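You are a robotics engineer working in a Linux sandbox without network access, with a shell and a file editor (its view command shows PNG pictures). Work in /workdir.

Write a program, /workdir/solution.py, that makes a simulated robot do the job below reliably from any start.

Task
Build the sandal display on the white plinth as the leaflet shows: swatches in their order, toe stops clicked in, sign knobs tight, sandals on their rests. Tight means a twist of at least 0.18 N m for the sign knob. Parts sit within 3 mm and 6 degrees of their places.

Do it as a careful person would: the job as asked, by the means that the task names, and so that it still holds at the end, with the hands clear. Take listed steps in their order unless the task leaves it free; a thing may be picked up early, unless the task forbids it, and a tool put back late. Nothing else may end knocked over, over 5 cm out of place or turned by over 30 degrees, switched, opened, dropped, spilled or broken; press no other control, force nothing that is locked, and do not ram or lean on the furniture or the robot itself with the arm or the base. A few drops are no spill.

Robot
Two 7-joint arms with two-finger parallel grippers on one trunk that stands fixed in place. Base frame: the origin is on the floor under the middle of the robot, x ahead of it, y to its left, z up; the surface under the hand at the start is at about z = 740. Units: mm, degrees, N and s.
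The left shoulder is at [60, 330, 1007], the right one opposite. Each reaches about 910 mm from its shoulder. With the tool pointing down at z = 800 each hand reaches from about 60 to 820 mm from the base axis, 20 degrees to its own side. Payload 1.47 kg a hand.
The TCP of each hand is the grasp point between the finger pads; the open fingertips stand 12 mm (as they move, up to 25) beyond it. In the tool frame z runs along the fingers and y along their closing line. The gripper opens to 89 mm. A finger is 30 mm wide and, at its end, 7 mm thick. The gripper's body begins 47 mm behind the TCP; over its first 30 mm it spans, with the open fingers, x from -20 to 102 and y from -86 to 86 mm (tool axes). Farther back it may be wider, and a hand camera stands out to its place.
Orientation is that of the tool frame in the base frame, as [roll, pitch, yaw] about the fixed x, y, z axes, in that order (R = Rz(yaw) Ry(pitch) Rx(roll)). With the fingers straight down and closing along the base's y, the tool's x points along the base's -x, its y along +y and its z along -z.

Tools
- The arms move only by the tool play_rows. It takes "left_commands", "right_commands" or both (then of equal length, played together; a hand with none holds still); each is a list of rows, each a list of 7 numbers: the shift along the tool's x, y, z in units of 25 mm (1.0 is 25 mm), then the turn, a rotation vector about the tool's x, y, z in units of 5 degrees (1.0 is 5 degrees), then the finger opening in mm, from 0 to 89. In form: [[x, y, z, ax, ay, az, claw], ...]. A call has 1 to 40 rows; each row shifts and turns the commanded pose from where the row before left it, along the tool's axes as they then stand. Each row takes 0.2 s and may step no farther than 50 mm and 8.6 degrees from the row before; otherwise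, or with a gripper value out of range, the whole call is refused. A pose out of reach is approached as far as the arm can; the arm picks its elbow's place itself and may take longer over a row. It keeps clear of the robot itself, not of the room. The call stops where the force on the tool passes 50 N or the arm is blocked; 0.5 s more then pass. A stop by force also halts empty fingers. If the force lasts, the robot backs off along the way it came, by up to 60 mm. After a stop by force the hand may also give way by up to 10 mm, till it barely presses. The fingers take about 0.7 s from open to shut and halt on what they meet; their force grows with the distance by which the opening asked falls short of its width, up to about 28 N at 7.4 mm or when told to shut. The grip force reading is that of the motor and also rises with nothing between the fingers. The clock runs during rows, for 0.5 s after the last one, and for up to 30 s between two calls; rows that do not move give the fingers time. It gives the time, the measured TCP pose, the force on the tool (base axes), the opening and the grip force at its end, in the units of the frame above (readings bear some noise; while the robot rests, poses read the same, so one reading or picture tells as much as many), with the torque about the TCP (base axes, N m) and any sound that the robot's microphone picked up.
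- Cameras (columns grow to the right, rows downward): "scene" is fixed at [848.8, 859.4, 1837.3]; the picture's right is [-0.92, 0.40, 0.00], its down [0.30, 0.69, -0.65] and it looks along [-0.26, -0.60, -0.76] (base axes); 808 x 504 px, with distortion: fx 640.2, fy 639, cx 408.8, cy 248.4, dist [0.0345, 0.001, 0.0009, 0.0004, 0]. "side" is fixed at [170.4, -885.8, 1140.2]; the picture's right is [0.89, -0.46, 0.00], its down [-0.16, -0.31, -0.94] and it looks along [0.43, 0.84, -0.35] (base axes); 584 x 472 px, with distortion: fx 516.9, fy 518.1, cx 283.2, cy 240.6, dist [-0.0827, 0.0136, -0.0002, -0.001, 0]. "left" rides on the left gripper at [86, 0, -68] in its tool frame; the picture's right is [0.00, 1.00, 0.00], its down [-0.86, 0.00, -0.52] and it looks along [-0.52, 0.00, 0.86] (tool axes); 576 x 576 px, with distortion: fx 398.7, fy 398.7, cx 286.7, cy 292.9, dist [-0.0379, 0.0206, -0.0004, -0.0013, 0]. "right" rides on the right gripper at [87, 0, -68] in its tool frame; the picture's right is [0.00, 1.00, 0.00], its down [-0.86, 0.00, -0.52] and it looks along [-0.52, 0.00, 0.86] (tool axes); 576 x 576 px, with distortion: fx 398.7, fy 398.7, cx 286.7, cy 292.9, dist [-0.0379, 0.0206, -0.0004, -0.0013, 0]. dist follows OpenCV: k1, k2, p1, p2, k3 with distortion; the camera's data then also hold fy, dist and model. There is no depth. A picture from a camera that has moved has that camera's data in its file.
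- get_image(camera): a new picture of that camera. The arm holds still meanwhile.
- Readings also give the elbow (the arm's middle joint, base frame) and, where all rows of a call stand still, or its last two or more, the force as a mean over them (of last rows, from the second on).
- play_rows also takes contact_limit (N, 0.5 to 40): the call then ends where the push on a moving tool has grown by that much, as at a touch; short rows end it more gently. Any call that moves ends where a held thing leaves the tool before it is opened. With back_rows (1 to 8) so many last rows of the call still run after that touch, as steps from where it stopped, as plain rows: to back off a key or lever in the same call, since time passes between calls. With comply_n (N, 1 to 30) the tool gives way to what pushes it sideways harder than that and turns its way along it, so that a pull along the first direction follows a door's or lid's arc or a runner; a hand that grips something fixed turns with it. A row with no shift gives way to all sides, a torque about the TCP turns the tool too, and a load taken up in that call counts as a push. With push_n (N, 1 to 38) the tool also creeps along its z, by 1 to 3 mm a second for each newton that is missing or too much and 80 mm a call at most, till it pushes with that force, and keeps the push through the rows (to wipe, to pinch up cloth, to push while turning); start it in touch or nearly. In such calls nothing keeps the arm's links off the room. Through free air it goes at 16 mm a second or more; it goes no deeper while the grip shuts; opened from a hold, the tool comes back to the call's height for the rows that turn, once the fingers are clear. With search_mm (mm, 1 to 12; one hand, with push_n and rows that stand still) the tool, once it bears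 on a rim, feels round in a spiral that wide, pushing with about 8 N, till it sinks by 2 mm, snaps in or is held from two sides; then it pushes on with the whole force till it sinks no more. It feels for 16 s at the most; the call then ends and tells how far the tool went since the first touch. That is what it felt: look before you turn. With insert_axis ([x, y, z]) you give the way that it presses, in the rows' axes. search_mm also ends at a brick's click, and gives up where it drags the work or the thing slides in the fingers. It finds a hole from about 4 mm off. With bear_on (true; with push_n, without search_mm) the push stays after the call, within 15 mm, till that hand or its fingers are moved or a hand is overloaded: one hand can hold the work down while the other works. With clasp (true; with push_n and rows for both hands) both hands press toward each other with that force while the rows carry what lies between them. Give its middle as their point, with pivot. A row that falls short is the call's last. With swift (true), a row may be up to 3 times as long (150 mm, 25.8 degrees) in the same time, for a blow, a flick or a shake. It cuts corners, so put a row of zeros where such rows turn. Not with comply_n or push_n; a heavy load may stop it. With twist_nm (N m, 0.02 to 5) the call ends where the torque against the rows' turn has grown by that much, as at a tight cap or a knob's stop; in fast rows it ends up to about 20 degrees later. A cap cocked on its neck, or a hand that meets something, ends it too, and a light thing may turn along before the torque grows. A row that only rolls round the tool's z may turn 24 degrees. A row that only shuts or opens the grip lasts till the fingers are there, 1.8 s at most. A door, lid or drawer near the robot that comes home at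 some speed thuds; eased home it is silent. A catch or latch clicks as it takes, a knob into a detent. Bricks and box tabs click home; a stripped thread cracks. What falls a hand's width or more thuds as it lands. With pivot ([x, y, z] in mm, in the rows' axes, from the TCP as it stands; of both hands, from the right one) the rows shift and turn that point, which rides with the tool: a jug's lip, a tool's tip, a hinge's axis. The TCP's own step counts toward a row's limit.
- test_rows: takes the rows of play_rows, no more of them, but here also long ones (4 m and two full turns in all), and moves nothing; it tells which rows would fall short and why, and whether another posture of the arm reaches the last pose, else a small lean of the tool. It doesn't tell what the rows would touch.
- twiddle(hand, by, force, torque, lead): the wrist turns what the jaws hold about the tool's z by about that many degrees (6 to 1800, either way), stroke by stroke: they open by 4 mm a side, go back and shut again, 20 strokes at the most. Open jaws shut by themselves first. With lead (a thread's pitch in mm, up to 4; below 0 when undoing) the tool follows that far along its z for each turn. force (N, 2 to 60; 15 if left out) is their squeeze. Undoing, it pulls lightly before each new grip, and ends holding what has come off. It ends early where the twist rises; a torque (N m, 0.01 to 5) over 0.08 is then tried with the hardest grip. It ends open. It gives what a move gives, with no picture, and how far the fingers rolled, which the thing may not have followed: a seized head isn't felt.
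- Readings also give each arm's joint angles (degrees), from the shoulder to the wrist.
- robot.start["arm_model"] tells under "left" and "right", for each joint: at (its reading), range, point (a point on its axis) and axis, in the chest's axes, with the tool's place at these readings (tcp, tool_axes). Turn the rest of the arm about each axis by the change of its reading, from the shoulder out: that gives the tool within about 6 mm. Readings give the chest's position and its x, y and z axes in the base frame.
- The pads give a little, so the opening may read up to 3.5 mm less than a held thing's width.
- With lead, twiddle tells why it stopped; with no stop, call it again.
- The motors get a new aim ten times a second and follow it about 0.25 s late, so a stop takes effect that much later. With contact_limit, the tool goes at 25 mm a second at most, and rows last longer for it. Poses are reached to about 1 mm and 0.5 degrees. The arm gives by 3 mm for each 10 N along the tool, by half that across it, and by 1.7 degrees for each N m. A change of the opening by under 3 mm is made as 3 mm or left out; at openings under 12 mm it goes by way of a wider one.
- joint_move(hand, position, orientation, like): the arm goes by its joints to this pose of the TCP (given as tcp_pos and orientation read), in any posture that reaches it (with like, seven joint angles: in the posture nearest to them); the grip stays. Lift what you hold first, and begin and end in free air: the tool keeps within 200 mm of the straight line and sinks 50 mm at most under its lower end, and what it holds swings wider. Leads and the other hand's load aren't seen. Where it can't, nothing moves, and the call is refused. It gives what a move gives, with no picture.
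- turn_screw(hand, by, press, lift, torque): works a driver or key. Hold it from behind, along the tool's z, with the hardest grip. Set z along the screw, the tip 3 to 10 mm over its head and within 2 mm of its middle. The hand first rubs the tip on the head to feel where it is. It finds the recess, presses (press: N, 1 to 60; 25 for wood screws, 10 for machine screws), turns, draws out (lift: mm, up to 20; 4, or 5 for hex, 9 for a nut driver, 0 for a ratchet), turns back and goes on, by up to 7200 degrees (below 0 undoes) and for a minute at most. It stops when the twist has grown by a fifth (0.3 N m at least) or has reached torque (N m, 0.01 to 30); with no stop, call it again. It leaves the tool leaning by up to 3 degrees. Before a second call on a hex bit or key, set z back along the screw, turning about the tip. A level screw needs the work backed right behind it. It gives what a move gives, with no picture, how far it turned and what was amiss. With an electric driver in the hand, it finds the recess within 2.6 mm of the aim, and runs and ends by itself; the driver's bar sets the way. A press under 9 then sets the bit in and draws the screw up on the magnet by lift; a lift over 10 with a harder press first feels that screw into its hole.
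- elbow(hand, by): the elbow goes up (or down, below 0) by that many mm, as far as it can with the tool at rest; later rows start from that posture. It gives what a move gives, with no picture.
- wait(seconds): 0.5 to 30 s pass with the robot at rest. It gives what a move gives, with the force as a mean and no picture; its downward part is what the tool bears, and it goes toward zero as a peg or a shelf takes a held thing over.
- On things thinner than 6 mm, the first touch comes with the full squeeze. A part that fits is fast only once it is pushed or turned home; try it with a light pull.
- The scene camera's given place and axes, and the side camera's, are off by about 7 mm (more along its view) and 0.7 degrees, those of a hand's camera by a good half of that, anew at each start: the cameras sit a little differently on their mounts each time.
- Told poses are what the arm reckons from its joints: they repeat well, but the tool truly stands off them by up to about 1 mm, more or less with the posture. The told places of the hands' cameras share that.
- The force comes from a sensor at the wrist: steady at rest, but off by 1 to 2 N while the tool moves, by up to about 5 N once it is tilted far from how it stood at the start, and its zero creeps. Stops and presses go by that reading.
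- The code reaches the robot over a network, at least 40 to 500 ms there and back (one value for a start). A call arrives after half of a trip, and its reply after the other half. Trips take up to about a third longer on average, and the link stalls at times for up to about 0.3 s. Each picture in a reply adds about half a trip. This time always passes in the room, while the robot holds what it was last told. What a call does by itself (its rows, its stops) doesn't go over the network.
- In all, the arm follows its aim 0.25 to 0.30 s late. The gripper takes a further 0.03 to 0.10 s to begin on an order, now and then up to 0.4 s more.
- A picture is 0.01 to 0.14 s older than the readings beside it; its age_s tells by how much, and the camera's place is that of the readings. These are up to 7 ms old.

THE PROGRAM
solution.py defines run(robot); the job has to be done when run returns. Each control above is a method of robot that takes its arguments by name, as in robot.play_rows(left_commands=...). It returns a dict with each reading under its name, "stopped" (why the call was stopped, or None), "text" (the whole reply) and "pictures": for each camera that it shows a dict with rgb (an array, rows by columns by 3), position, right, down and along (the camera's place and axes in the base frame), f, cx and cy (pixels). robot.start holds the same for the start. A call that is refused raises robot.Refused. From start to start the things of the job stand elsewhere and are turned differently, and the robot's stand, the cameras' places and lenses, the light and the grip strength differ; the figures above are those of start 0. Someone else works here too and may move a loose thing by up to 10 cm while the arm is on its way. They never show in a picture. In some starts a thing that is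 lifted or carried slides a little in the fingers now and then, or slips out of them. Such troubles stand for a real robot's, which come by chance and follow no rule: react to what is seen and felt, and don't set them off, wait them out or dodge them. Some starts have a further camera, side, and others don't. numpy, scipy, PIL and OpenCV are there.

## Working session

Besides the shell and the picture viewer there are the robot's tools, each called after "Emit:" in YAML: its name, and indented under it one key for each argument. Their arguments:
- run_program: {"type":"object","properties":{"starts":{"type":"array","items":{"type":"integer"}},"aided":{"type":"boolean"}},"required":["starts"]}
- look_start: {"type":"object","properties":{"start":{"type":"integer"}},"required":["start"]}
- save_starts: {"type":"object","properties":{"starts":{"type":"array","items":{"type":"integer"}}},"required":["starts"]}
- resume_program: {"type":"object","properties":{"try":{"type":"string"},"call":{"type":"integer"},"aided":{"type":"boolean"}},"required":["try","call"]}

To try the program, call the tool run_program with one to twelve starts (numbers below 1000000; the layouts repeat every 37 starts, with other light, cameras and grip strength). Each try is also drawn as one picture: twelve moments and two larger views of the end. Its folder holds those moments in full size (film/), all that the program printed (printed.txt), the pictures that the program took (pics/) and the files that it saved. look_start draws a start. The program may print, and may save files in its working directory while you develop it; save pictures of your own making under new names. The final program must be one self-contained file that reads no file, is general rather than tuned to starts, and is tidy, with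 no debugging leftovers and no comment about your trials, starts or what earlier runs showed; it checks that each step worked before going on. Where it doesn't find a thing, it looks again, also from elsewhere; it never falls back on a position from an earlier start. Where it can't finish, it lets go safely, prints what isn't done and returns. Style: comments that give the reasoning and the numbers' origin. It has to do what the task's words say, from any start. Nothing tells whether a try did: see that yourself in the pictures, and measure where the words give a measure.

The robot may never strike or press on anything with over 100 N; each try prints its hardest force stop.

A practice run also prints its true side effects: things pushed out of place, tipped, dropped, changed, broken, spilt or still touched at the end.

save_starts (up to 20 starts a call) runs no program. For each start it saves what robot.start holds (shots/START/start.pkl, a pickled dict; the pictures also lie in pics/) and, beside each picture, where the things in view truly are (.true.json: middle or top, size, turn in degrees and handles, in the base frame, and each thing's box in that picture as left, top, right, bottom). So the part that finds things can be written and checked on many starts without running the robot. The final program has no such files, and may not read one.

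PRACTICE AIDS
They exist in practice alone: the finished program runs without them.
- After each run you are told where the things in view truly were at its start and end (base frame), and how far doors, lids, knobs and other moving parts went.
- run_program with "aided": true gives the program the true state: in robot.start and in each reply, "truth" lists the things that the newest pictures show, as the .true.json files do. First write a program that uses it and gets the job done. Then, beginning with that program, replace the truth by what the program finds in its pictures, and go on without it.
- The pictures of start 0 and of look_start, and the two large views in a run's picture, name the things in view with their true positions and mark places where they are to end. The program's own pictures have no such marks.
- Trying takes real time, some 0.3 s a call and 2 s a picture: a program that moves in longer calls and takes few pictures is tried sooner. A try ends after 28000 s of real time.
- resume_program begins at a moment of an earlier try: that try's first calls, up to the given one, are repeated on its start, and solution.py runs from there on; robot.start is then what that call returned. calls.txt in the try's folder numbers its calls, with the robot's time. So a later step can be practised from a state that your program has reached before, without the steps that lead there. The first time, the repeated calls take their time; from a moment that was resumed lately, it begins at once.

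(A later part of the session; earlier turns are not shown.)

```bash
cd /workdir; cat src/h_*.py
```

```text
# ----------------------------------------------------------------------------------------------
# The bench: what is known to stand where, and how to look at it.
# ----------------------------------------------------------------------------------------------

TABLE_HEIGHT = 740.0                   # as the task states it
WHOLE_TABLE = ((-210, 345), (-600, 500))


class Bench:
    def __init__(self, robot):
        self.link = Link(robot)
        self.arms = self.left, self.right = [Arm(self.link, name, self.surroundings) for name in ('left', 'right')]
        self.plinth, self.fixtures = plinth_shape(), fixture_boxes()
        self.kit = None
        self.parts = []
        # Till they are seen, the leaflet may be anywhere behind the board, and the parts anywhere on it.
        self.leaflet = box((0, 250), (-280, 390), (-20, 330), pose((220, 0, -20), spin(Y * 30)))
        self.unseen = np.vstack([box((-220, 300), (-500, 500), (-40, 50)),
                                 box((-60, 100), (380, 440), (0, 195)), box((-60, 100), (-440, -380), (0, 195))])

    def other(self, arm):
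        return self.right if arm is self.left else self.left

    def nearer(self, point):
        """The arm for a place; the one that is already at work keeps it if the place is near the middle."""
        return min(self.arms, key=lambda arm: np.linalg.norm(point - arm.shoulder) + 60 * self.parked(arm))

    def things(self, without=()):
        """Boxes of all that stands on the table."""
        boxes = [moved(self.fixtures, self.kit)]
        boxes += [part.boxes() for part in self.parts if part.pose is not None and part not in without]
        return np.vstack(boxes)

    def surroundings(self, without=()):
        if self.kit is None:
            return box((200, 1500), (-1500, 1500), (0, TABLE_HEIGHT + 215))
        # Other people's things begin 80 mm beyond the board's right edge: small cubes, then taller ones.
        zones = np.vstack([self.leaflet, self.unseen, box((105, 290), (-700, -517), (-40, 3)),
                           box((-300, 600), (-1200, -700), (-40, 200))])
        boxes = [self.things(without), moved(zones, self.kit)]
        # A fallen part may stand in a seat again, or lean on something near the place of its fall.
        for part in self.parts:
            boxes += [moved(part.shape.boxes, T) for T in part.seats]
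            if part.seats and part.pose is None:
                half, foot = 0.6 * part.shape.size.max(), (*part.lost_at[:2], self.kit[2, 3])
                boxes.append(box((-half, half), (-half, half), (-40, half), pose(foot)))
        return np.vstack(boxes)

    def obstacles(self, arm, without=()):
        return np.vstack([self.surroundings(without), grown(self.other(arm).own_boxes(), 10)])

    def way_to(self, arm, T, opening=None, tries=0):
        start, obstacles, hand = arm.stance(), self.obstacles(arm), arm.hand()
        for goal in arm.stances(T):
            ends = start, goal, hand, hand if opening is None else hand_boxes(opening), obstacles
            way = arm.route(*ends) or arm.detour(*ends, tries)
            if way and arm.reaches(way):
                return way
        return None

    def go(self, arm, T, opening=None):
        way = self.way_to(arm, T, opening, 1000)
        if not way:
            self.unwind(arm)
            way = self.way_to(arm, T, opening, 2000)
        if not way:
            raise Trouble(f'the {arm.name} arm finds no free way')
        arm.follow(way, opening)

    def unwind(self, arm):
        """To an easy posture, high over the arm's own side, from which most ways are open."""
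        here = arm.stance()
        for out, up in ((430, 60), (380, 130), (480, 0)):
            place = arm.shoulder + out * unit((here.p - arm.shoulder) * (1, 1, 0)) + Z * up
            heading = arm.bearing(place) + np.clip(here.heading - arm.bearing(here.p), -90, 90)
            way = self.way_to(arm, pose(place, tool_axes(heading)), tries=600)
            if way:
                return arm.follow(way)
        log('no unwind')  #DEV

    def berth_of(self, arm):
        """Out to its own side and high up, where the other arm has the whole plinth."""
        return arm.shoulder + (250, arm.side * 260, 90)

    def parked(self, arm):
        return np.linalg.norm(arm.tool()[:3, 3] - self.berth_of(arm)) < 30

    def park(self, arm):
        place = self.berth_of(arm)
        for attempt in range(2):
            if self.parked(arm):
                return
            here = arm.stance()
            roll = np.clip(here.heading - arm.bearing(here.p), -120, 120)
            for turn in (roll, 0, -roll):
                way = self.way_to(arm, pose(place, tool_axes(arm.bearing(place) + turn)))
                if way:
                    return arm.follow(way)
            self.unwind(arm)
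        raise Trouble(f'the {arm.name} arm finds no way aside')

    def use(self, arm):
        if not self.other(arm).part:
            self.park(self.other(arm))
        return arm

    def discount(self, views, without=()):
        """Make the views pass over the edges of all that is known."""
        things = [(part.shape, part.pose) for part in self.parts if part.pose is not None and part not in without]
        for view in views:
            view.discount(things, *(moved(boxes, self.kit) for boxes in (self.fixtures[1:], TABLE_TOP, self.leaflet)))

    def snap(self, arm):
        view = arm.view()
        view.others = self.other(arm).own_boxes()
        keep(view, arm, self)  #DEV
        return view

    def look(self, arm, points, distance, prefer=None, without=(), leans=(-20, 0, 20, 40)):
        """A picture of some points from about that distance.

        prefer(sight, tools) gives further costs, in seconds, for the lines of sight on offer."""
        points = np.atleast_2d(points)
        middle = (points.min(0) + points.max(0)) / 2
        rolls, leans, scales = np.reshape(np.meshgrid(np.arange(-165, 166, 22), leans, (1, 1.25, 1.6, 2)), (3, -1))
        axes = tool_axes(arm.bearing(middle) + rolls, leans)
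        sight = axes @ CAMERA[:3, 2]
        tools = pose(middle - sight * (distance * scales)[:, None] - axes @ CAMERA[:3, 3], axes)
        gaps, strain = arm.room(tools, hand_boxes(WIDE_OPEN), self.obstacles(arm))
        cost = 4 * strain + 12 * (scales - 1) + np.where(gaps < 13, np.inf, 0)
        cost += prefer(sight, tools) if prefer else 0
        here, things = arm.stance(), grown(self.things(without), -1) if self.kit is not None else ()
        for k in np.nonzero(np.isfinite(cost))[0]:
            eye = apply(tools[k], CAMERA[:3, 3])
            cost[k] += 25 * np.mean(ray_lengths(eye, points - eye, things) < 1)
            cost[k] += 0.6 * here.seconds_to(Stance.near(tools[k], arm.bearing(middle) + rolls[k]))
        for attempt in range(16):
            k = cost.argmin()
            way = np.isfinite(cost[k]) and self.way_to(arm, tools[k], WIDE_OPEN)
            if way:
                arm.follow(way, WIDE_OPEN)
                return self.snap(arm)
            cost += 6 * (np.linalg.norm(spin_of(axes[k].T @ axes), axis=1) < 30)
            cost[k] = np.inf
            if attempt == 7:
                self.unwind(arm)
        raise Trouble(f'the {arm.name} arm finds no place to look from')

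    def find_kit(self):
        """Find the plinth, learn from it how the hands' cameras truly sit, and survey the board."""
        height = TABLE_HEIGHT - TABLE_Z
        first = [View(self.link.robot.start['pictures'][arm.name], arm.told(), arm.width(), arm.seat)
                 for arm in self.arms]
        kit = find_plinth(self.plinth, first, height)
        for arm, x in ((self.left, 500), (self.right, 500), (self.left, 650), (self.right, 400)):
            if kit is None:
                first.append(self.look(self.use(arm), (x, 60 * arm.side, height), 480, leans=(10, 25, 40)))
                kit = find_plinth(self.plinth, first[::-1], height)
        if kit is None:
            raise Trouble('the plinth was not found')
        self.kit, views, touches = kit, [], []
        for arm in self.arms:
            self.use(arm)
            rolls = np.array([-140, -70, 0, 70, 140])
            if arm.stance().heading > arm.bearing(kit[:3, 3]):
                rolls = rolls[::-1]
            own = []
            for roll, lean in zip(rolls, (10, 45, -5, 40, 15)):
                wanted = tool_axes(arm.bearing(kit[:3, 3]) + roll, lean)
                own.append(self.look(arm, kit[:3, 3], 330, leans=(-5, 10, 25, 45), prefer=lambda sight, tools: (
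                    np.linalg.norm(spin_of(wanted.T @ tools[:, :3, :3]), axis=1))))
            arm.seat.white = white_of(own, self.kit)
            self.kit, found = calibrate(self.plinth, self.kit, own, self.fixtures, False)
            if np.median(found) < 0.4:
                raise Trouble(f'the {arm.name} camera does not show the plinth well enough')
            touches.append(self.touch_plinth(arm))
            views += self.survey(arm) + own
        self.kit[2, 3] = np.mean(touches)
        for arm, touch in zip(self.arms, touches):
            arm.seat.offset[2] = self.kit[2, 3] - touch
        for view in views:
            view.update()
        # The survey sees the plinth from far aside, which tells its turn from that of the cameras.
        for _ in range(2):
            self.kit = calibrate(self.plinth, self.kit, views, self.fixtures, True)[0]
        log('kit', self.kit[:3, 3], round(yaw_of(self.kit), 2), touches, [arm.seat.offset for arm in self.arms])  #DEV
        return views

    def touch_plinth(self, arm):
        """The height of the plinth's top as this arm reckons it, by a light touch of the fingertips."""
        spot, opening = apply(self.kit, (-70, 0, 0)), 40.0
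        here = arm.stance()
        heading = arm.bearing(spot) + np.clip(here.heading - arm.bearing(here.p), -120, 120)
        self.go(arm, pose(spot + Z * 110, tool_axes(heading)), opening)
        arm.straight_to(pose(spot + Z * (fingertip(opening) + 10), tool_axes(heading)))
        if not arm.shift(Z * -22, mm=1.5, contact_limit=3)['stopped']:
            raise Trouble('the plinth is not where it was seen')
        height = arm.told()[2, 3] - fingertip(arm.width())
        arm.shift(Z * 100)
        return height

    def survey(self, arm):
        """Four pictures of the arm's half of the board, each slanted another way."""
        views = []
        for x, y, slant in ((-130, 370, (0.15, -0.1)), (-40, 330, (-0.3, 0.35)), (70, 340, (0.35, 0.3)), (170, 330, (0, -0.1))):
            wanted = unit((slant[0], slant[1] * arm.side, -1))
            views.append(self.look(arm, apply(self.kit, (x, y * arm.side, BOARD_Z)), 400, leans=(0, 15, 30, 45),
                                   prefer=lambda sight, tools: 0.4 * angle(sight, wanted)))
        return views

    def read_leaflet(self):
        """Find where the leaflet stands, and read the swatches' order, far to near, from its plan."""
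        shape, views = leaflet_shape(), []

        def facing(sight, tools):
            return 0.5 * angle(sight, (0.8, 0, -0.6))

        def best(poses, doubt, reaches):
            return max((fit(shape, T, views, (), doubt, reaches) for T in poses), key=lambda result: result[1])

        for arm, y in ((self.right, 0), (self.left, 60), (self.right, -80)):
            views.append(self.look(self.use(arm), apply(self.kit, (300, y, 70)), 400, facing, leans=(-40, -25, -10)))
            # Its long lines tell distance and turn wherever it stands sideways; that is scanned next.
            T = best([self.kit @ pose((x, 0, TABLE_Z + 3), spin(Z * yaw)) for x in range(205, 311, 15)
                      for yaw in range(-12, 13, 4)], ON_SURFACE, (12, 7, 3))[0]
            T = best([T @ pose(Y * aside) for aside in range(-240, 241, 6)], ON_SURFACE, (5, 3))[0]
            T, share, _ = best([T], (9, 9, 2, 1, 2, 5), (6, 4, 3, 2, 2))
            log('leaflet', (inverse(self.kit) @ T)[:3, 3], yaw_of(T), share)  #DEV
            if share > 0.5:
                self.leaflet = grown(moved(shape.boxes, inverse(self.kit) @ T), 5)
                view = self.look(arm, apply(T, on_leaflet(0.77, 0.15)), 200, facing, leans=(-40, -25, -10, 5))
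                order = swatch_order(view, fit(shape, T, [view], (), (2, 2, 1, 0.3, 0.3, 0.3), (6, 4, 3, 2, 2))[0])
                if order:
                    return order
        raise Trouble('the leaflet could not be read')

    def spot(self, parts, views):
        """Give those of the parts a pose that the views show at a place not taken by another."""
        offers, things = [], self.things()
        for shape in {part.shape for part in parts}:
            alike = [part for part in parts if part.shape is shape]
            count = 8 if alike[0].colour == 'black' else 2 + len(alike)
            offers += [(share, T, shape) for share, T in sightings(alike[0], views, self.kit, things, WHOLE_TABLE, count)]
        for share, T, shape in sorted(offers, key=lambda offer: -offer[0]):
            waiting = [part for part in parts if part.shape is shape and part.pose is None]
            if waiting and share > 0.3 and self.vacant(shape, T):
                waiting[0].pose, waiting[0].sure = T, False
                log('spot', waiting[0].name, share, self.where(waiting[0]))  #DEV

    def where(self, part):  #DEV
        return apply(inverse(self.kit), part.middle()).round(1), round(part.tilt(), 1), round(yaw_of(part.pose), 1), truth_error(part)  #DEV

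    def vacant(self, shape, T):
        others = [part.boxes() for part in self.parts if part.pose is not None]
        return not others or clearance(grown(moved(shape.boxes, T), -5)[None], np.vstack(others))[0] > 0

    def searches(self, part):
        """Ever wider searches, as pictures and the area to scan: round the place of loss, then the whole table."""
        if part.lost_at is not None:
            x, y, _ = apply(inverse(self.kit), part.lost_at)
            point, views = apply(self.kit, (x, y, BOARD_Z)), []
            for distance in (380, 300):
                for _ in range(3):
                    views.append(self.look(self.use(self.nearer(point)), point, distance, from_new_side(views, 40),
                                           leans=(-15, 0, 15, 30, 45)))
                yield views, ((x - 240, x + 240), (y - 240, y + 240))
        for arm in sorted(self.arms, key=self.parked):
            for y in (330, 90):
                views = []
                for x in (-110, 190, -50, 130, 40):
                    views.append(self.look(self.use(arm), apply(self.kit, (x, y * arm.side, BOARD_Z)), 400,
                                           from_new_side(views, 35), leans=(-15, 0, 15, 30, 45)))
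                yield views, (WHOLE_TABLE[0], (y * arm.side - 260, y * arm.side + 260))

    def confirm(self, part, view, doubt=STANDING, more=0.0):
        """Whether a picture shows the part about where it is thought to be; if so, refine its pose.

        One picture tells little along its line of sight, so the part's height is mostly kept."""
        T, share, length = fit(part.shape, part.pose, [view], self.things([part]), doubt, (12, 8, 5, 3, 2, 2))
        log('confirm', part.name, share, length, (T - part.pose)[:3, 3], spin_of(T[:3, :3] @ part.pose[:3, :3].T))  #DEV
        show(part, T, view, self, 'confirm %.2f' % share)  #DEV
        if share < part.proof + more or length < 60:
            return False
        part.pose = T
        return True

    def close_look(self, part, views):
        points = apply(part.pose, part.shape.middle + np.vstack([np.eye(3), -np.eye(3)]) * part.shape.size * 0.3)
        distance = 150 + 0.65 * part.shape.size.max()
        views.append(self.look(self.use(self.nearer(part.middle())), points, distance, from_new_side(views, 45), [part]))

    def examine(self, part):
        """Close pictures from several sides tell the part's pose, and that it is this part.

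        The dark parts are told apart here: a place that shows another one is handed over to it."""
        views, x, y = [], *apply(inverse(self.kit), part.middle())[:2]
        reach = 45 + part.shape.size.max() / 2
        area = ((x - reach, x + reach), (y - reach, y + reach))
        rivals = {other.shape: other for other in self.parts if other.colour == part.colour == 'black' and not other.sure}
        self.close_look(part, views)
        for _ in range(4):
            self.close_look(part, views)
            near = [other for other in self.parts if other.pose is not None and other.colour == part.colour == 'black'
                    and np.linalg.norm(other.middle() - part.middle()) < 20]
            things = self.things(near + [part])
            if not part.colour:
                self.discount([view for view in views if view.news is None], [part])
            T, share, length = fit(part.shape, part.pose, views, things, (8, 8, 3, 6, 6, 8))
            offers = [(share * min(1.0, length / 200) + 0.02, T, part)]
            if part.colour and (share < 0.5 or not part.sure):
                for kind in {**rivals, part.shape: part}.values():
                    offers += [(share, T, kind) for share, T in sightings(kind, views, self.kit, things, area, 2)
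                               if np.linalg.norm(apply(T, kind.shape.middle) - part.middle()) < 30]
            share, T, kind = max(offers, key=lambda offer: offer[0])
            log('examine', part.name, [(k.name, round(s, 2), round(angle(P[:3, 2], Z))) for s, P, k in offers])  #DEV
            for view in views[-2:]: show(kind, T, view, self, 'examine %.2f' % share)  #DEV
            if share < kind.proof:
                if len(views) < 3:
                    continue
                return False
            if kind is not part:
                self.hand_over(kind.shape, T)
                return False
            if part.sure or not part.doubles:
                break
            poses = [T] + [T @ double for double in part.doubles]
            # Parts come upright unless they have toppled, so that pose needs less proof.
            scores = [part.evidence(P, views, things) + 25 * (P[2, 2] > 0.8) for P in poses]
            part.pose = T = fit(part.shape, poses[np.argmax(scores)], views, things, reaches=(4, 3, 2, 2))[0]
            log('doubles', np.round(scores))  #DEV
            if np.diff(np.sort(scores))[-1] > 22:
                break
        part.pose, part.sure, part.seats = levelled(T, part), True, []
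        log('located', part.name, self.where(part))  #DEV
        return True

    def hand_over(self, shape, T):
        """One of the parts of this shape that has not been seen from close by is at T."""
        unsure = [part for part in self.parts if part.shape is shape and not part.sure]
        if unsure:
            part = min(unsure, key=lambda p: 0 if p.pose is None else np.linalg.norm((p.pose - T)[:3, 3]))
            part.pose = T

    def locate(self, part):
        """Make sure where a part is: by a close look where it is thought to be, or else at what a search turns up."""
        if part.pose is not None:
            if self.examine(part):
                return
            part.lose(part.middle())
        for views, area in self.searches(part):
            self.discount(views)
            offers = sightings(part, views, self.kit, self.things(), area, 6 if part.colour == 'black' else 3, fallen=True)
            log('search', part.name, [(round(share, 2), apply(inverse(self.kit) @ T, part.shape.middle).round()) for share, T in offers[:4]])  #DEV
            tried = []
            for share, T in offers:
                point = apply(T, part.shape.middle)
                new = all(np.linalg.norm(point - other) > part.shape.size.max() / 2 for other in tried)
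                if new and len(tried) < 3 and share > 0.27 and self.vacant(part.shape, T):
                    tried.append(point)
                    part.pose = T
                    if self.examine(part):
                        return
                    part.pose = None
        raise Lost(f'the {part.name} was not found')

    def check_plinth(self):
        """The board is loose. If it has been pushed, all that stands on it has gone along; returns that motion."""
        views, arm = [], self.use(min(self.arms, key=self.parked))
        for _ in range(2):
            views.append(self.look(arm, self.kit[:3, 3], 380, from_new_side(views, 40), leans=(0, 15, 30, 45)))
        things = self.things()[3:]
        starts = [self.kit] + [T for T in [find_plinth(self.plinth, views, self.kit[2, 3])] if T is not None]
        T, share, _ = max((fit(self.plinth, T, views, things, ON_SURFACE, (16, 10, 5, 3, 2, 2)) for T in starts),
                          key=lambda result: result[1])
        motion = T @ inverse(self.kit)
        log('plinth', round(share, 2), (T - self.kit)[:3, 3], round(yaw_of(motion), 2))  #DEV
        if share > max(0.3, 0.08 + fit(self.plinth, self.kit, views, things, (0.1,) * 6, (2,))[1]) and (
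                np.linalg.norm((T - self.kit)[:3, 3]) > 1.5 or abs(yaw_of(motion)) > 0.5):
            for part in self.parts:
                if part.pose is not None and floor_height(*apply(inverse(self.kit), part.middle())[:2]) > TABLE_Z:
                    part.pose = motion @ part.pose
                part.seats = [motion @ seat for seat in part.seats]
            self.leaflet, self.kit = moved(self.leaflet, inverse(T) @ self.kit), T
            return motion
        return np.eye(4)


def swatch_order(view, leaflet):
    """The colours of the five dots in the leaflet's plan, or None if they are not clear.

    Only the dots' differences from their mean count, so cast, exposure and blur drop out."""
    dots = apply(leaflet, on_leaflet(0.7225, np.linspace(0.1937, 0.0567, 5)))
    seen, known = (np.log(rgb + 6) - np.log(rgb + 6).mean(0) for rgb in (
        view.sample(view.picture(), view.project(dots)[None])[0], np.array(list(PRINTED.values()), float)))
    order = linear_sum_assignment(-seen @ known.T)[1]
    likeness = np.corrcoef(seen.ravel(), known[order].ravel())[0, 1]
    log('order', order, likeness)  #DEV
    return [list(PRINTED)[k] for k in order] if likeness > 0.85 and view.shows(dots).all() else None


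def from_new_side(views, degrees):
    """A preference for lines of sight that are steep, yet that far from all earlier ones."""
    def prefer(sight, tools):
        short = sum(np.maximum(degrees - angle(sight, view.camera[:3, 2]), 0) for view in views)
        return 0.4 * short + 0.08 * np.maximum(angle(sight, -Z) - (35 if views else 0), 0)
    return prefer


def levelled(T, part):
    """A round part that lies or leans, turned about its own axis so that its y is level."""
    if part.turns < 24 or angle(T[:3, 2], Z) < 4:
        return T
    return T @ pose(R=spin(Z * np.degrees(np.arctan2(T[2, 1], T[2, 0]))))
```

```bash
cd /workdir; sed -n 1,260p src/i_*.py
```

```text
# ----------------------------------------------------------------------------------------------
# Carrying: choosing a grip that suits both ends of the way, picking up, and setting in.
# ----------------------------------------------------------------------------------------------

APPROACH = 45.0        # back along the fingers; from there the hand camera has the part in mid-picture
HOVER = 14.0           # between a carried part and the mouth of its seat
TOUCH = 3.5            # N; the force reading wavers by up to 2 N while the tool moves


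class Place:
    """Where a part is to go: equally good poses, in the base frame or on another part, its base.

    It goes in along its z by depth. Where it is wobbly, rubbing round on the rim would shift the seat
    or swivel the part in the fingers; where it yields, not even a touch is felt. A fine fit is only
    tried from upright. Once in, the part is shifted by nudge, in its own axes; settles is how it sinks
    when it is let go, and lean how many degrees it may then be off (the task allows 6)."""

    onward, in_air = 0.0, False

    def __init__(self, poses, depth=0.0, base=None, wobbly=False, yields=False, fine=False, nudge=None,
                 settles=np.eye(4), lean=5.5):
        self.poses, self.depth, self.base, self.wobbly, self.yields = poses, depth, base, wobbly, yields
        self.fine, self.nudge, self.settles, self.lean = fine, nudge, settles, lean

    def goals(self):
        return self.base.pose @ self.poses if self.base else self.poses

    def go_along(self, motion):
        if not self.base:
            self.poses = motion @ self.poses

    def has(self, part):
        """The task allows 3 mm. In a seat, all that counts is that the part is down in it."""
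        goal = self.goals()[0] @ self.settles
        off, turn = part.miss(goal)
        proud = (part.middle() - apply(goal, part.shape.middle))[2]
        log('miss', part.name, round(off, 1), round(proud, 1), round(turn, 1), truth_error(part))  #DEV
        return off < (4.5 if self.depth else 2.8) and proud < 2.5 and turn < self.lean


class Stopover(Place):
    """Poses at which a part can be gripped anew: lying somewhere, or in mid-air by the other hand.

    onward is what the rest of the way then costs, for each arm that brings it, pose and grip."""

    def __init__(self, poses, onward=0.0, in_air=False):
        super().__init__(poses)
        self.onward, self.in_air = onward, in_air


def stand_off(arm, tools, hand, obstacles):
    """For each tool pose, the shift to where it is approached from, and whether that is free.

    That is back along the fingers, or straight up where the arm cannot reach so far back."""
    back = -APPROACH * tools[:, :3, 2]
    back[np.isinf(Posture(arm.shoulder, shifted(tools, back)).strain())] = APPROACH * Z
    gaps, strain = arm.room(shifted(tools, back), hand, obstacles)
    return back, (gaps > 2.5) & np.isfinite(strain)


class Prices:
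    """For each pose of a part and each of some grips: the tool's pose, heading and stand-off, how far
    the fingers can open there, and a cost in seconds. slacks are openings beyond the part, with costs."""

    def __init__(self, arm, holds, tools, slacks, obstacles):
        self.tools = tools
        widths, size = np.array([grip.width for grip in holds]), self.tools.shape[:2]
        posture = Posture(arm.shoulder, self.tools.reshape(-1, 4, 4))
        self.heading = arm.bearing(self.tools[..., :3, 3]) + posture.roll.reshape(size)
        self.cost, self.opening, self.back = np.full(size, np.inf), np.zeros(size), np.zeros(size + (3,))
        strain = posture.strain().reshape(size)
        for width, (slack, extra) in itertools.product(set(widths), slacks):
            todo = np.isfinite(strain) & (self.tools[..., 2, 2] < 0.1) & (widths == width) & np.isinf(self.cost)
            gaps = np.zeros(size)
            gaps[todo] = arm.room(self.tools[todo], hand_boxes(width, width + slack), obstacles)[0]
            todo &= gaps > 1.8
            self.back[todo], free = stand_off(arm, self.tools[todo], hand_boxes(width + slack), obstacles)
            self.cost[todo] = np.where(free, (extra + 8 * strain + 2 * ramp(gaps, 6, 1.8))[todo], np.inf)
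            self.opening[todo] = width + slack

    def like(self, i, k):
        """Which entries have the tool turned within 25 degrees of that entry's."""
        return np.einsum('...ij,ij', self.tools[..., :3, :3], self.tools[i, k, :3, :3]) > 1 + 2 * np.cos(np.radians(25))


class Errand:
    """One planned pick and place."""

    def __init__(self, arm, part, grip, opening, way, back, place, choice):
        self.arm, self.part, self.grip, self.opening, self.way, self.back = arm, part, grip, opening, way, back
        self.place, self.choice = place, choice


def way_in(goal, depth):
    """The direction out of a seat; on a flat top that is simply up."""
    return goal[:3, 2] if depth else Z


def cheapest(costs, count):
    order = np.argsort(costs)[:count]
    return order[np.isfinite(costs[order])]


class Porter(Bench):
    def taking(self, part, poses, holds):
        """Each arm's prices for gripping the part at some poses."""
        tools = poses[:, None] @ np.array([grip.tool for grip in holds])
        obstacles = [self.surroundings([part])] + [grown(arm.own_boxes(), 10) for arm in self.arms if arm.part]
        return [Prices(arm, holds, tools, () if arm.part else ((16, 0), (8, 4), (5, 10)), np.vstack(obstacles)) for arm in self.arms]

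    def giving(self, part, place):
        """Each arm's prices for setting the part in, and for each goal the shift to where it hovers first."""
        tools = place.goals()[:, None] @ np.array([grip.tool for grip in part.grips])
        above = np.array([way_in(goal, place.depth) for goal in place.goals()]) * (place.depth + HOVER)
        giving = [Prices(arm, part.grips, tools, ((10, 0),), self.surroundings([part])) for arm in self.arms]
        costs = [np.inf if grip.rough and not isinstance(place, Stopover) else grip.cost for grip in part.grips]
        for arm, prices in zip(self.arms, giving):
            hovering = Posture(arm.shoulder, shifted(tools, above[:, None]).reshape(-1, 4, 4))
            prices.cost += 4 * hovering.strain().reshape(tools.shape[:2]) + costs
        return giving, above

    def plan(self, part, place, limit=np.inf):
        """The cheapest errand that brings a part to a place, or None."""
        starts = part.pose @ part.alike()
        taking, (giving, above) = self.taking(part, starts, part.grips), self.giving(part, place)
        # The hand turns by 40 degrees a second, and a change of arms takes a few seconds.
        total = np.array([(a.cost + np.abs(a.heading - arm.stance().heading) / 80 + 4 * self.parked(arm))[:, None]
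                          + b.cost + np.abs(a.heading[:, None] - b.heading) / 40
                          for arm, a, b in zip(self.arms, taking, giving)]) + place.onward
        for attempt in range(16):
            side, i, j, k = np.unravel_index(total.argmin(), total.shape)
            if not total[side, i, j, k] < limit:
                return None
            arm, grip, opening = self.use(self.arms[side]), part.grips[k], taking[side].opening[i, k]
            if attempt == 8:
                self.unwind(arm)
            pick, put, back = taking[side].tools[i, k], giving[side].tools[j, k], taking[side].back[i, k]
            tries = 200 if attempt > 2 else 0
            way = self.way_to(arm, shifted(pick, back), opening, tries)
            log('plan', part.name, arm.name, round(total[side, i, j, k], 1), 'grip', grip.width, grip.tool[:3, 3], round(angle(grip.tool[:3, 2], -Z)), 'open', opening, 'headings', round(taking[side].heading[i, k]), round(giving[side].heading[j, k]), 'way', bool(way))  #DEV
            if not way:
                total[side] += 6 * taking[side].like(i, k)[:, None]
                total[side, i, :, k] = np.inf
            elif self.can_carry(arm, part, grip, way, pick, put, above[j], tries):
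                part.pose = starts[i]
                return Errand(arm, part, grip, opening, way, back, place, j)
            else:
                total[side] += 6 * giving[side].like(j, k)
                total[side, i, j, k] = np.inf
        return None

    def can_carry(self, arm, part, grip, way, pick, put, above, tries):
        obstacles = self.surroundings([part]) if self.other(arm).part else self.obstacles(arm, [part])
        hand = np.vstack([hand_boxes(grip.width), moved(part.shape.boxes, inverse(grip.tool))])
        lift = self.lift_needed(arm, pick, hand, obstacles)
        passed = np.array([shifted(pick, (way[-1].p - pick[:3, 3]) / 2), shifted(put, above / 2), backed(put, APPROACH / 2)])
        if lift is None or arm.room(passed, hand_boxes(grip.width + 8), obstacles)[0].min() < 1.5:
            log('  no lift or passage', lift)  #DEV
            return False
        down = Stance.near(pick, way[-1].heading)
        for hover in arm.stances(shifted(put, above)):
            ends = down.at(down.p + Z * lift), hover, hand, hand, obstacles
            onward = arm.route(*ends) or arm.detour(*ends, tries)
            if onward and arm.reaches(way + [down] + onward + [hover.at(put[:3, 3])]):
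                return True
        log('  no onward', bool(onward))  #DEV
        return False

    @staticmethod
    def lift_needed(arm, tool, hand, obstacles):
        """How far the hand must rise till its load is out of any hole and clear of its neighbours."""
        heights = np.arange(15, 140, 5.0)
        clear = arm.room(shifted(tool, heights[:, None] * Z), hand, obstacles)[0] >= 7
        return heights[clear.argmax()] if clear.any() else None

    def resting_poses(self, part, lie, goal):
        """Poses at up to three free, flat spots on the way to the goal.

        A part that is laid on its side may be let go 5 mm early, which leaves room for the fingertips."""
        body = (corners(part.shape.boxes).reshape(-1, 3) - part.shape.middle) @ lie.T
        reach = np.linalg.norm(body[:, :2], axis=1).max()
        x, y = np.mgrid[-150:320:15, -450:451:15].reshape(2, -1)
        floor = floor_height(x, y)
        flat = np.all([floor_height(x + u, y + v) == floor for u, v, _ in oblong(reach + 8, reach + 8, 0)], axis=0)
        spots = self.kit @ pose(np.c_[x, y, floor][flat])
        hollows = moved(np.vstack([box((-140, 75), (108, 136), (0, 6)), box((-145, -119), (-140, -88), (0, 6))]), self.kit)
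        room = clearance(moved(box((-reach, reach), (-reach, reach), (30, 110)), spots), self.surroundings([part]))
        room = np.minimum(room, clearance(moved(box((-reach, reach), (-reach, reach), (4, 30)), spots),
                                          np.vstack([self.surroundings([part])[3:], hollows])))
        points, ends = spots[:, :3, 3], (part.middle(), goal[:3, 3])
        far = np.max([np.linalg.norm(points - self.arms[int(end[1] < 0)].shoulder, axis=1) for end in ends], axis=0)
        cost = np.maximum(far, 560) + 0.2 * sum(np.linalg.norm(points - end, axis=1) for end in ends) - 8 * room
        cost[(room < 10) | (np.linalg.norm(points - ends[0], axis=1) < 40)] = np.inf
        poses, turns = [], spin(np.arange(0, 360, 15)[:, None] * Z)
        while len(poses) < 3 and np.isfinite(cost).any():
            point = points[cost.argmin()]
            poses.append(pose(point + Z * (5 * (lie[2, 2] < 0.5) - body[:, 2].min()), turns @ lie) @ pose(-part.shape.middle))
            cost[np.linalg.norm(points - point, axis=1) < 70] = np.inf
        return np.reshape(poses, (-1, 4, 4))

    def last_grips(self, part, place, slant=0):
        """For each arm, the best 20 of the grips with at least that slant that can set the part in, and their costs."""
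        slanted = np.array([angle(grip.tool[:3, 2], -Z) >= slant for grip in part.grips])
        costs = [np.where(slanted, prices.cost.min(0), np.inf) for prices in self.giving(part, place)[0]]
        return [([part.grips[k] for k in cheapest(cost, 20)], cost[cheapest(cost, 20)]) for cost in costs]

    def lying_stopover(self, part, place):
        """Where a bar, which does not stand by itself, can be laid so that it can be taken at a slant."""
        poses = self.resting_poses(part, spin(Y * 90), place.goals()[0])
        poses = poses[:, None] @ pose(R=spin([UP, Z * 180]))
        onward = np.full(len(poses), np.inf)
        for side, (holds, costs) in enumerate(self.last_grips(part, place, 40)):
            if holds:
                prices = self.taking(part, shifted(poses, -5 * Z).reshape(-1, 4, 4), holds)[side]
                onward = np.minimum(onward, (prices.cost + costs).reshape(len(poses), -1).min(1))
        return Stopover(poses.reshape(-1, 4, 4), np.repeat(onward, 2)[:, None])

    def meeting(self, part, place):
        """Poses in mid-air, tried at random, in which the other hand can take the part as it needs it."""
        def strains(arm, tools):
            strain = Posture(arm.shoulder, tools.reshape(-1, 4, 4)).strain().reshape(tools.shape[:-2])
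            return np.where(tools[..., 2, 2] < 0.05, 8 * strain + 2 * tools[..., 2, 2], np.inf)

        def sweep(grip, tool):
            """What the hand takes up as it comes to a grip or leaves it."""
            return np.vstack([moved(hand_boxes(grip.width, grip.width + 16), backed(tool, mm)) for mm in (0, APPROACH)])

        dice = np.random.default_rng(int(self.link.reading['t']))
        points = dice.uniform((360, -160, self.kit[2, 3] + 170), (500, 160, self.kit[2, 3] + 300), (1500, 3))
        poses = pose(points, Rotation.random(len(points), dice).as_matrix()) @ pose(-part.shape.middle)
        firsts, lasts = self.taking(part, part.pose @ part.alike(), part.grips), self.last_grips(part, place)
        offers = []
        for side, giver in enumerate(self.arms):
            taker, (holds, costs) = self.other(giver), lasts[1 - side]
            takes = [(grip, turn @ grip.tool, cost) for turn in part.alike()[::max(1, part.turns // 4)]
                     for grip, cost in zip(holds, costs)]
            if not takes:
                continue
            hands = np.array([sweep(grip, tool) for grip, tool, _ in takes])
            tools = poses[:, None] @ np.array([tool for _, tool, _ in takes])
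            onward = strains(taker, tools) + strains(taker, backed(tools, APPROACH)) + [cost for *_, cost in takes]
            for k in cheapest(firsts[side].cost.min(0) + [grip.cost for grip in part.grips], 30):
                grip = part.grips[k]
                apart = np.where(clearance(hands, sweep(grip, grip.tool)) > 16, onward, np.inf)
                for j in cheapest(apart.min(1) + strains(giver, poses @ grip.tool), 3):
                    bodies = [arm.body(tool, HAND_BOXES) for arm, tool in (
                        (giver, poses[j] @ grip.tool), (taker, backed(tools[j, apart[j].argmin()], APPROACH / 2)))]
                    if clearance(bodies[0][None], bodies[1])[0] > 24:
                        offers.append((side, poses[j], k, apart[j].min()))
        onward = np.full((2, 1, len(offers), len(part.grips)), np.inf)
        for j, (side, _, k, cost) in enumerate(offers):
            onward[side, 0, j, k] = cost
        log('meeting offers', len(offers))  #DEV
        return Stopover(np.array([offer[1] for offer in offers]), onward, in_air=True)

    def next_errand(self, part, place, regripped):
        """Straight to the place if that is easy; else by way of a stopover, where it is gripped anew."""
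        def choices():
```

```bash
cd /workdir; sed -n 260,500p src/i_*.py
```

```text
        def choices():
            if not (place.fine and part.tilt() > 10):
                yield place, np.inf if regripped or not part.stands else 28
            if part.stands:
                yield Stopover(self.resting_poses(part, np.eye(3), place.goals()[0])), np.inf
                yield place, np.inf
                yield Stopover(self.resting_poses(part, spin(Y * 90), place.goals()[0])), np.inf
            elif part.turns > 2:
                yield self.lying_stopover(part, place), np.inf
            if part.shape.size.max() > 100:
                yield self.meeting(part, place), np.inf

        for stop_at, limit in choices():
            errand = len(stop_at.poses) and self.plan(part, stop_at, limit)
            if errand:
                return errand
        raise Trouble(f'no grip brings the {part.name} to its place')

    def close_in(self, errand):
        """Go to a part, see that it is still there, and shut the fingers on it."""
        arm, part, grip = errand.arm, errand.part, errand.grip
        arm.follow(errand.way, errand.opening)
        planned, part.sure = part.pose, False
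        if not self.confirm(part, self.snap(arm), IN_A_HAND if self.other(arm).part else STANDING):
            raise Trouble(f'the {part.name} is not where it was')
        off, turn = part.miss(planned)
        if off > 6 or turn > 8:
            raise Trouble(f'the {part.name} has moved')
        tool = part.pose @ grip.tool
        arm.settle(shifted(tool, errand.back), 1.0)
        if not arm.straight_to(tool, mm=6, contact_limit=6)['stopped']:
            arm.settle(tool, 0.8)
        elif np.linalg.norm((arm.tool() - tool)[:3, 3]) > 2.5:
            self.withdraw(arm)
            raise Trouble(f'the fingers met something at the {part.name}')
        arm.grip(0)
        log('gripped', part.name, arm.width(), grip.width, truth_error(part))  #DEV
        # The pads centre the part and turn it square; along them it stays where it was.
        arm.part, arm.span = part, np.clip(arm.width() + 1, 12, grip.width + 3) if grip.rough else grip.width
        arm.held = pose((inverse(arm.tool()) @ tool)[:3, 3] * (1, 0, 1)) @ inverse(grip.tool)
        if not arm.holds():
            self.let_go(arm, errand.opening)
            raise Trouble(f'the fingers did not get the {part.name}')

    def pick(self, errand):
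        arm, part = errand.arm, errand.part
        self.close_in(errand)
        taken_from, part.pose = arm.tool() @ arm.held, None
        lift = self.lift_needed(arm, arm.tool(), arm.hand(), self.obstacles(arm)) or 60.0
        source = Place(taken_from[None], max(lift - 12, 0) if angle(taken_from[:3, 2], Z) < 8 else 0)
        arm.fallback, arm.seats = (source, 0), [taken_from] if source.depth else []
        if arm.shift(Z * lift, mm=12)['stopped'] or not arm.holds():
            raise Trouble(f'the {part.name} did not come along')

    def pass_on(self, errand, place):
        """Hold the part out to the other hand; returns that hand's errand."""
        giver, part = errand.arm, errand.part
        self.go(giver, errand.place.goals()[errand.choice] @ inverse(giver.held))
        self.check_hold(giver, self.snap(giver))
        part.pose = giver.tool() @ giver.held
        errand = self.plan(part, place)
        if not errand:
            raise Trouble(f'the other hand cannot take the {part.name} over')
        self.close_in(errand)
        errand.arm.fallback, errand.arm.seats = (place, errand.choice), []
        self.let_go(giver, giver.span + 10)
        with contextlib.suppress(Trouble):     # the other hand may get away even if this one has to stay
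            self.park(giver)
        part.pose = None
        return errand

    def check_hold(self, arm, view):
        """See whether the held part has slid down or swivelled between the pads, and if so, refit it.

        The hand camera sees it from one side only, so a part that seems in place is left as it is."""
        part, before = arm.part, view.tool @ arm.held
        if not arm.holds():
            raise Trouble(f'the {part.name} has slipped out')
        (_, firm_share, _), (free, share, length) = (
            fit(part.shape, before, [view], (), doubt, reaches, view.tool[:3, :3]) for doubt, reaches in (
                ((0.3, 0.2, 0.3, 0.2, 0.3, 0.2), (6, 4, 3, 2, 2)), ((2, 0.2, 4, 0.2, 4, 0.2), (24, 16, 10, 5, 3, 2, 2))))
        shift = apply(before, part.shape.middle)[2] - apply(free, part.shape.middle)[2]
        swivel = np.linalg.norm(spin_of(free[:3, :3] @ before[:3, :3].T))
        slid = share > max(0.5, firm_share + 0.15) and length > 60 and (shift > 2 or swivel > 5)
        log('in hand', part.name, 'SLID' * int(slid), round(firm_share, 2), round(shift, 1), round(share, 2), round(length), view.tool[:3, :3].T @ (apply(free, part.shape.middle) - apply(before, part.shape.middle)), round(view.tool[:3, 1] @ spin_of(free[:3, :3] @ before[:3, :3].T), 1), truth_error(part, before), truth_error(part, free))  #DEV
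        show(part, free, view, self, 'hand %.2f' % share)  #DEV
        DEV['views'][-1]['held'] = (part.name, arm.held) if 'DEV' in globals() else 0  #DEV
        if slid:
            arm.held = inverse(view.tool) @ free

    def put(self, arm, place, choice):
        """Carry the held part to a place, set it in and let go."""
        part = arm.part
        arm.seats = arm.seats[:1] + ([place.goals()[0]] if place.depth else [])

        def aim():
            goal = place.goals()[choice]
            return goal @ inverse(arm.held), way_in(goal, place.depth)

        tool, axis = aim()
        self.go(arm, shifted(tool, axis * (place.depth + HOVER)))
        for _ in range(3):
            view = self.snap(arm)
            self.check_hold(arm, view)
            if place.base:
                view.others = np.vstack([view.others, moved(part.shape.boxes, view.tool @ arm.held)])
                self.confirm(place.base, view, place.base.play)
            tool, axis = aim()
            # A part may have slid in the fingers unseen, so it counts as in once it is well down.
            # The look after letting go decides, and a closer one if there is any doubt.
            short = self.lower(arm, tool, axis, place)
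            if short < (min(0.55 * place.depth, 7) if place.depth else 9):
                goal = place.goals()[choice]
                if place.nudge is not None:
                    arm.shift(goal[:3, :3] @ place.nudge)
                self.let_go(arm, arm.span + 10)
                part.pose = goal @ place.settles
                part.sure = short < 1.6 and part.tilt() < 30 and self.confirm(part, self.snap(arm), more=0.14)
                return
            arm.straight_to(shifted(tool, axis * (place.depth + HOVER)), mm=12)
        raise Trouble(f'the {part.name} does not go into its place')

    def lower(self, arm, tool, axis, place):
        """Bring the tool down along the axis to a pose, feeling for the mouth of the seat.

        Returns how far the part stays short of its seat."""
        def short():
            return (arm.tool() - tool)[:3, 3] @ axis

        def descend(to, mm, limit=TOUCH):
            arm.shift(axis * (to - short()), mm, contact_limit=limit)
            if not arm.holds():
                raise Trouble(f'the {arm.part.name} has slipped out')

        def enters():
            descend(0 if place.yields else depth - 6, 1.5)
            log('  touch', round(short(), 1), 'of', depth, (arm.tool() - tool)[:3, 3], arm.read('contact_force'))  #DEV
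            return short() < depth - 3 and not (place.yields and self.toe_height(arm, place.base) < level - 1.6)

        depth, mouth = place.depth, shifted(tool, axis * (place.depth + 4))
        arm.straight_to(mouth, mm=8, contact_limit=6)
        arm.settle(mouth)
        level = self.toe_height(arm, place.base) if place.yields else None
        entered = enters() or not depth
        if place.wobbly:
            # Taps in rings, 1.3 mm apart: about the play of the pins in their holes.
            taps = list(np.vstack([ring(1.3 * k, 0, count=5 * k) for k in (1, 2, 3)]) @ spin(swing(Z, axis)).T)
            while taps and not entered:
                arm.shift(axis * (depth + 2.5 - short()))
                arm.settle(shifted(tool, axis * (depth + 2.5) + taps.pop(0)))
                entered = enters()
            if not entered:
                return depth
        elif not entered:
            # A chamfer leads the part in if the hand gives way; the spiral might drag the loose board.
            arm.press(-axis, 8, comply_n=2)
            log('  give', round(short(), 1), (arm.tool() - tool)[:3, 3])  #DEV
            if short() > depth - 3:
                arm.press(-axis, 9, search_mm=4)
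                log('  search', round(short(), 1), (arm.tool() - tool)[:3, 3])  #DEV
        if depth > 6 and 1.5 < short() < depth - 3:
            descend(-3, 4 if depth > 12 else 1.5, 5)
            if short() > min(0.55 * depth, 7):
                arm.press(-axis, 11, search_mm=1.5)
        log('  seated', round(short(), 1), (arm.tool() - tool)[:3, 3], arm.read('contact_force'))  #DEV
        return short()

    def toe_height(self, arm, base):
        """A rest's toe gives way to 2 N, so only a picture tells that a pin has missed its hole."""
        view = self.snap(arm)
        view.others = np.vstack([view.others, moved(arm.part.shape.boxes, view.tool @ arm.held)])
        T, share, _ = fit(base.shape, base.pose, [view], self.things([base]), (0.2, 0.5, 1, 0.5, 3, 1), (16, 10, 5, 3, 2, 2))
        log('  toe', round(share, 2), apply(T, TOE_HOLE) - apply(base.pose, TOE_HOLE))  #DEV
        show(base, T, view, self, 'toe %.2f' % share)  #DEV
        if share < base.proof:
            raise Trouble(f'the {base.name} is not where it was')
        return apply(T, TOE_HOLE)[2]

    def let_go(self, arm, opening):
        arm.part.pose, arm.part = arm.tool() @ arm.held, None
        arm.grip(max(opening, 14))             # under 12 mm the fingers go by way of a wider opening
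        self.withdraw(arm)

    @staticmethod
    def withdraw(arm):
        tool = arm.tool()
        arm.straight_to(shifted(tool, stand_off(arm, tool[None], arm.hand(), ())[0][0]), mm=20)

    def recover(self):
        """After trouble: put back what is still held, and note where anything else was lost."""
        for arm in self.arms:
            if arm.part and arm.holds():
                try:
                    self.use(arm)
                    arm.part.pose = None
                    arm.shift(Z * (self.lift_needed(arm, arm.tool(), arm.hand(), self.obstacles(arm)) or 30), mm=12)
                    self.put(arm, *arm.fallback)
                except Trouble:
                    log('could not put back')  #DEV
            if arm.part:
                part, at = arm.part, apply(arm.tool() @ arm.held, arm.part.shape.middle)
                if arm.holds():
                    arm.shift(Z * -300, mm=5, contact_limit=TOUCH)
                self.let_go(arm, arm.span + 16)
                part.lose(at, arm.seats)

    def bring(self, part, place):
        """Find a part, carry it to its place and see it there; after any trouble, look and try again."""
        regripped, failures = False, 0
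        for _ in range(12):
            try:
                if not part.sure:
                    self.locate(part)
                if place.has(part):
                    return
                errand = self.next_errand(part, place, regripped)
                self.pick(errand)
                if errand.place.in_air:
                    errand = self.pass_on(errand, place)
                self.put(errand.arm, errand.place, errand.choice)
                regripped = part.tilt() < 10
            except Trouble as trouble:
                log('TROUBLE', trouble)  #DEV
                self.recover()
                failures += 3 if isinstance(trouble, Lost) else 1
                if failures > 5:
                    raise
                if failures % 2 == 0:
                    place.go_along(self.check_plinth())
        raise Trouble(f'the {part.name} does not stay in its place')
```

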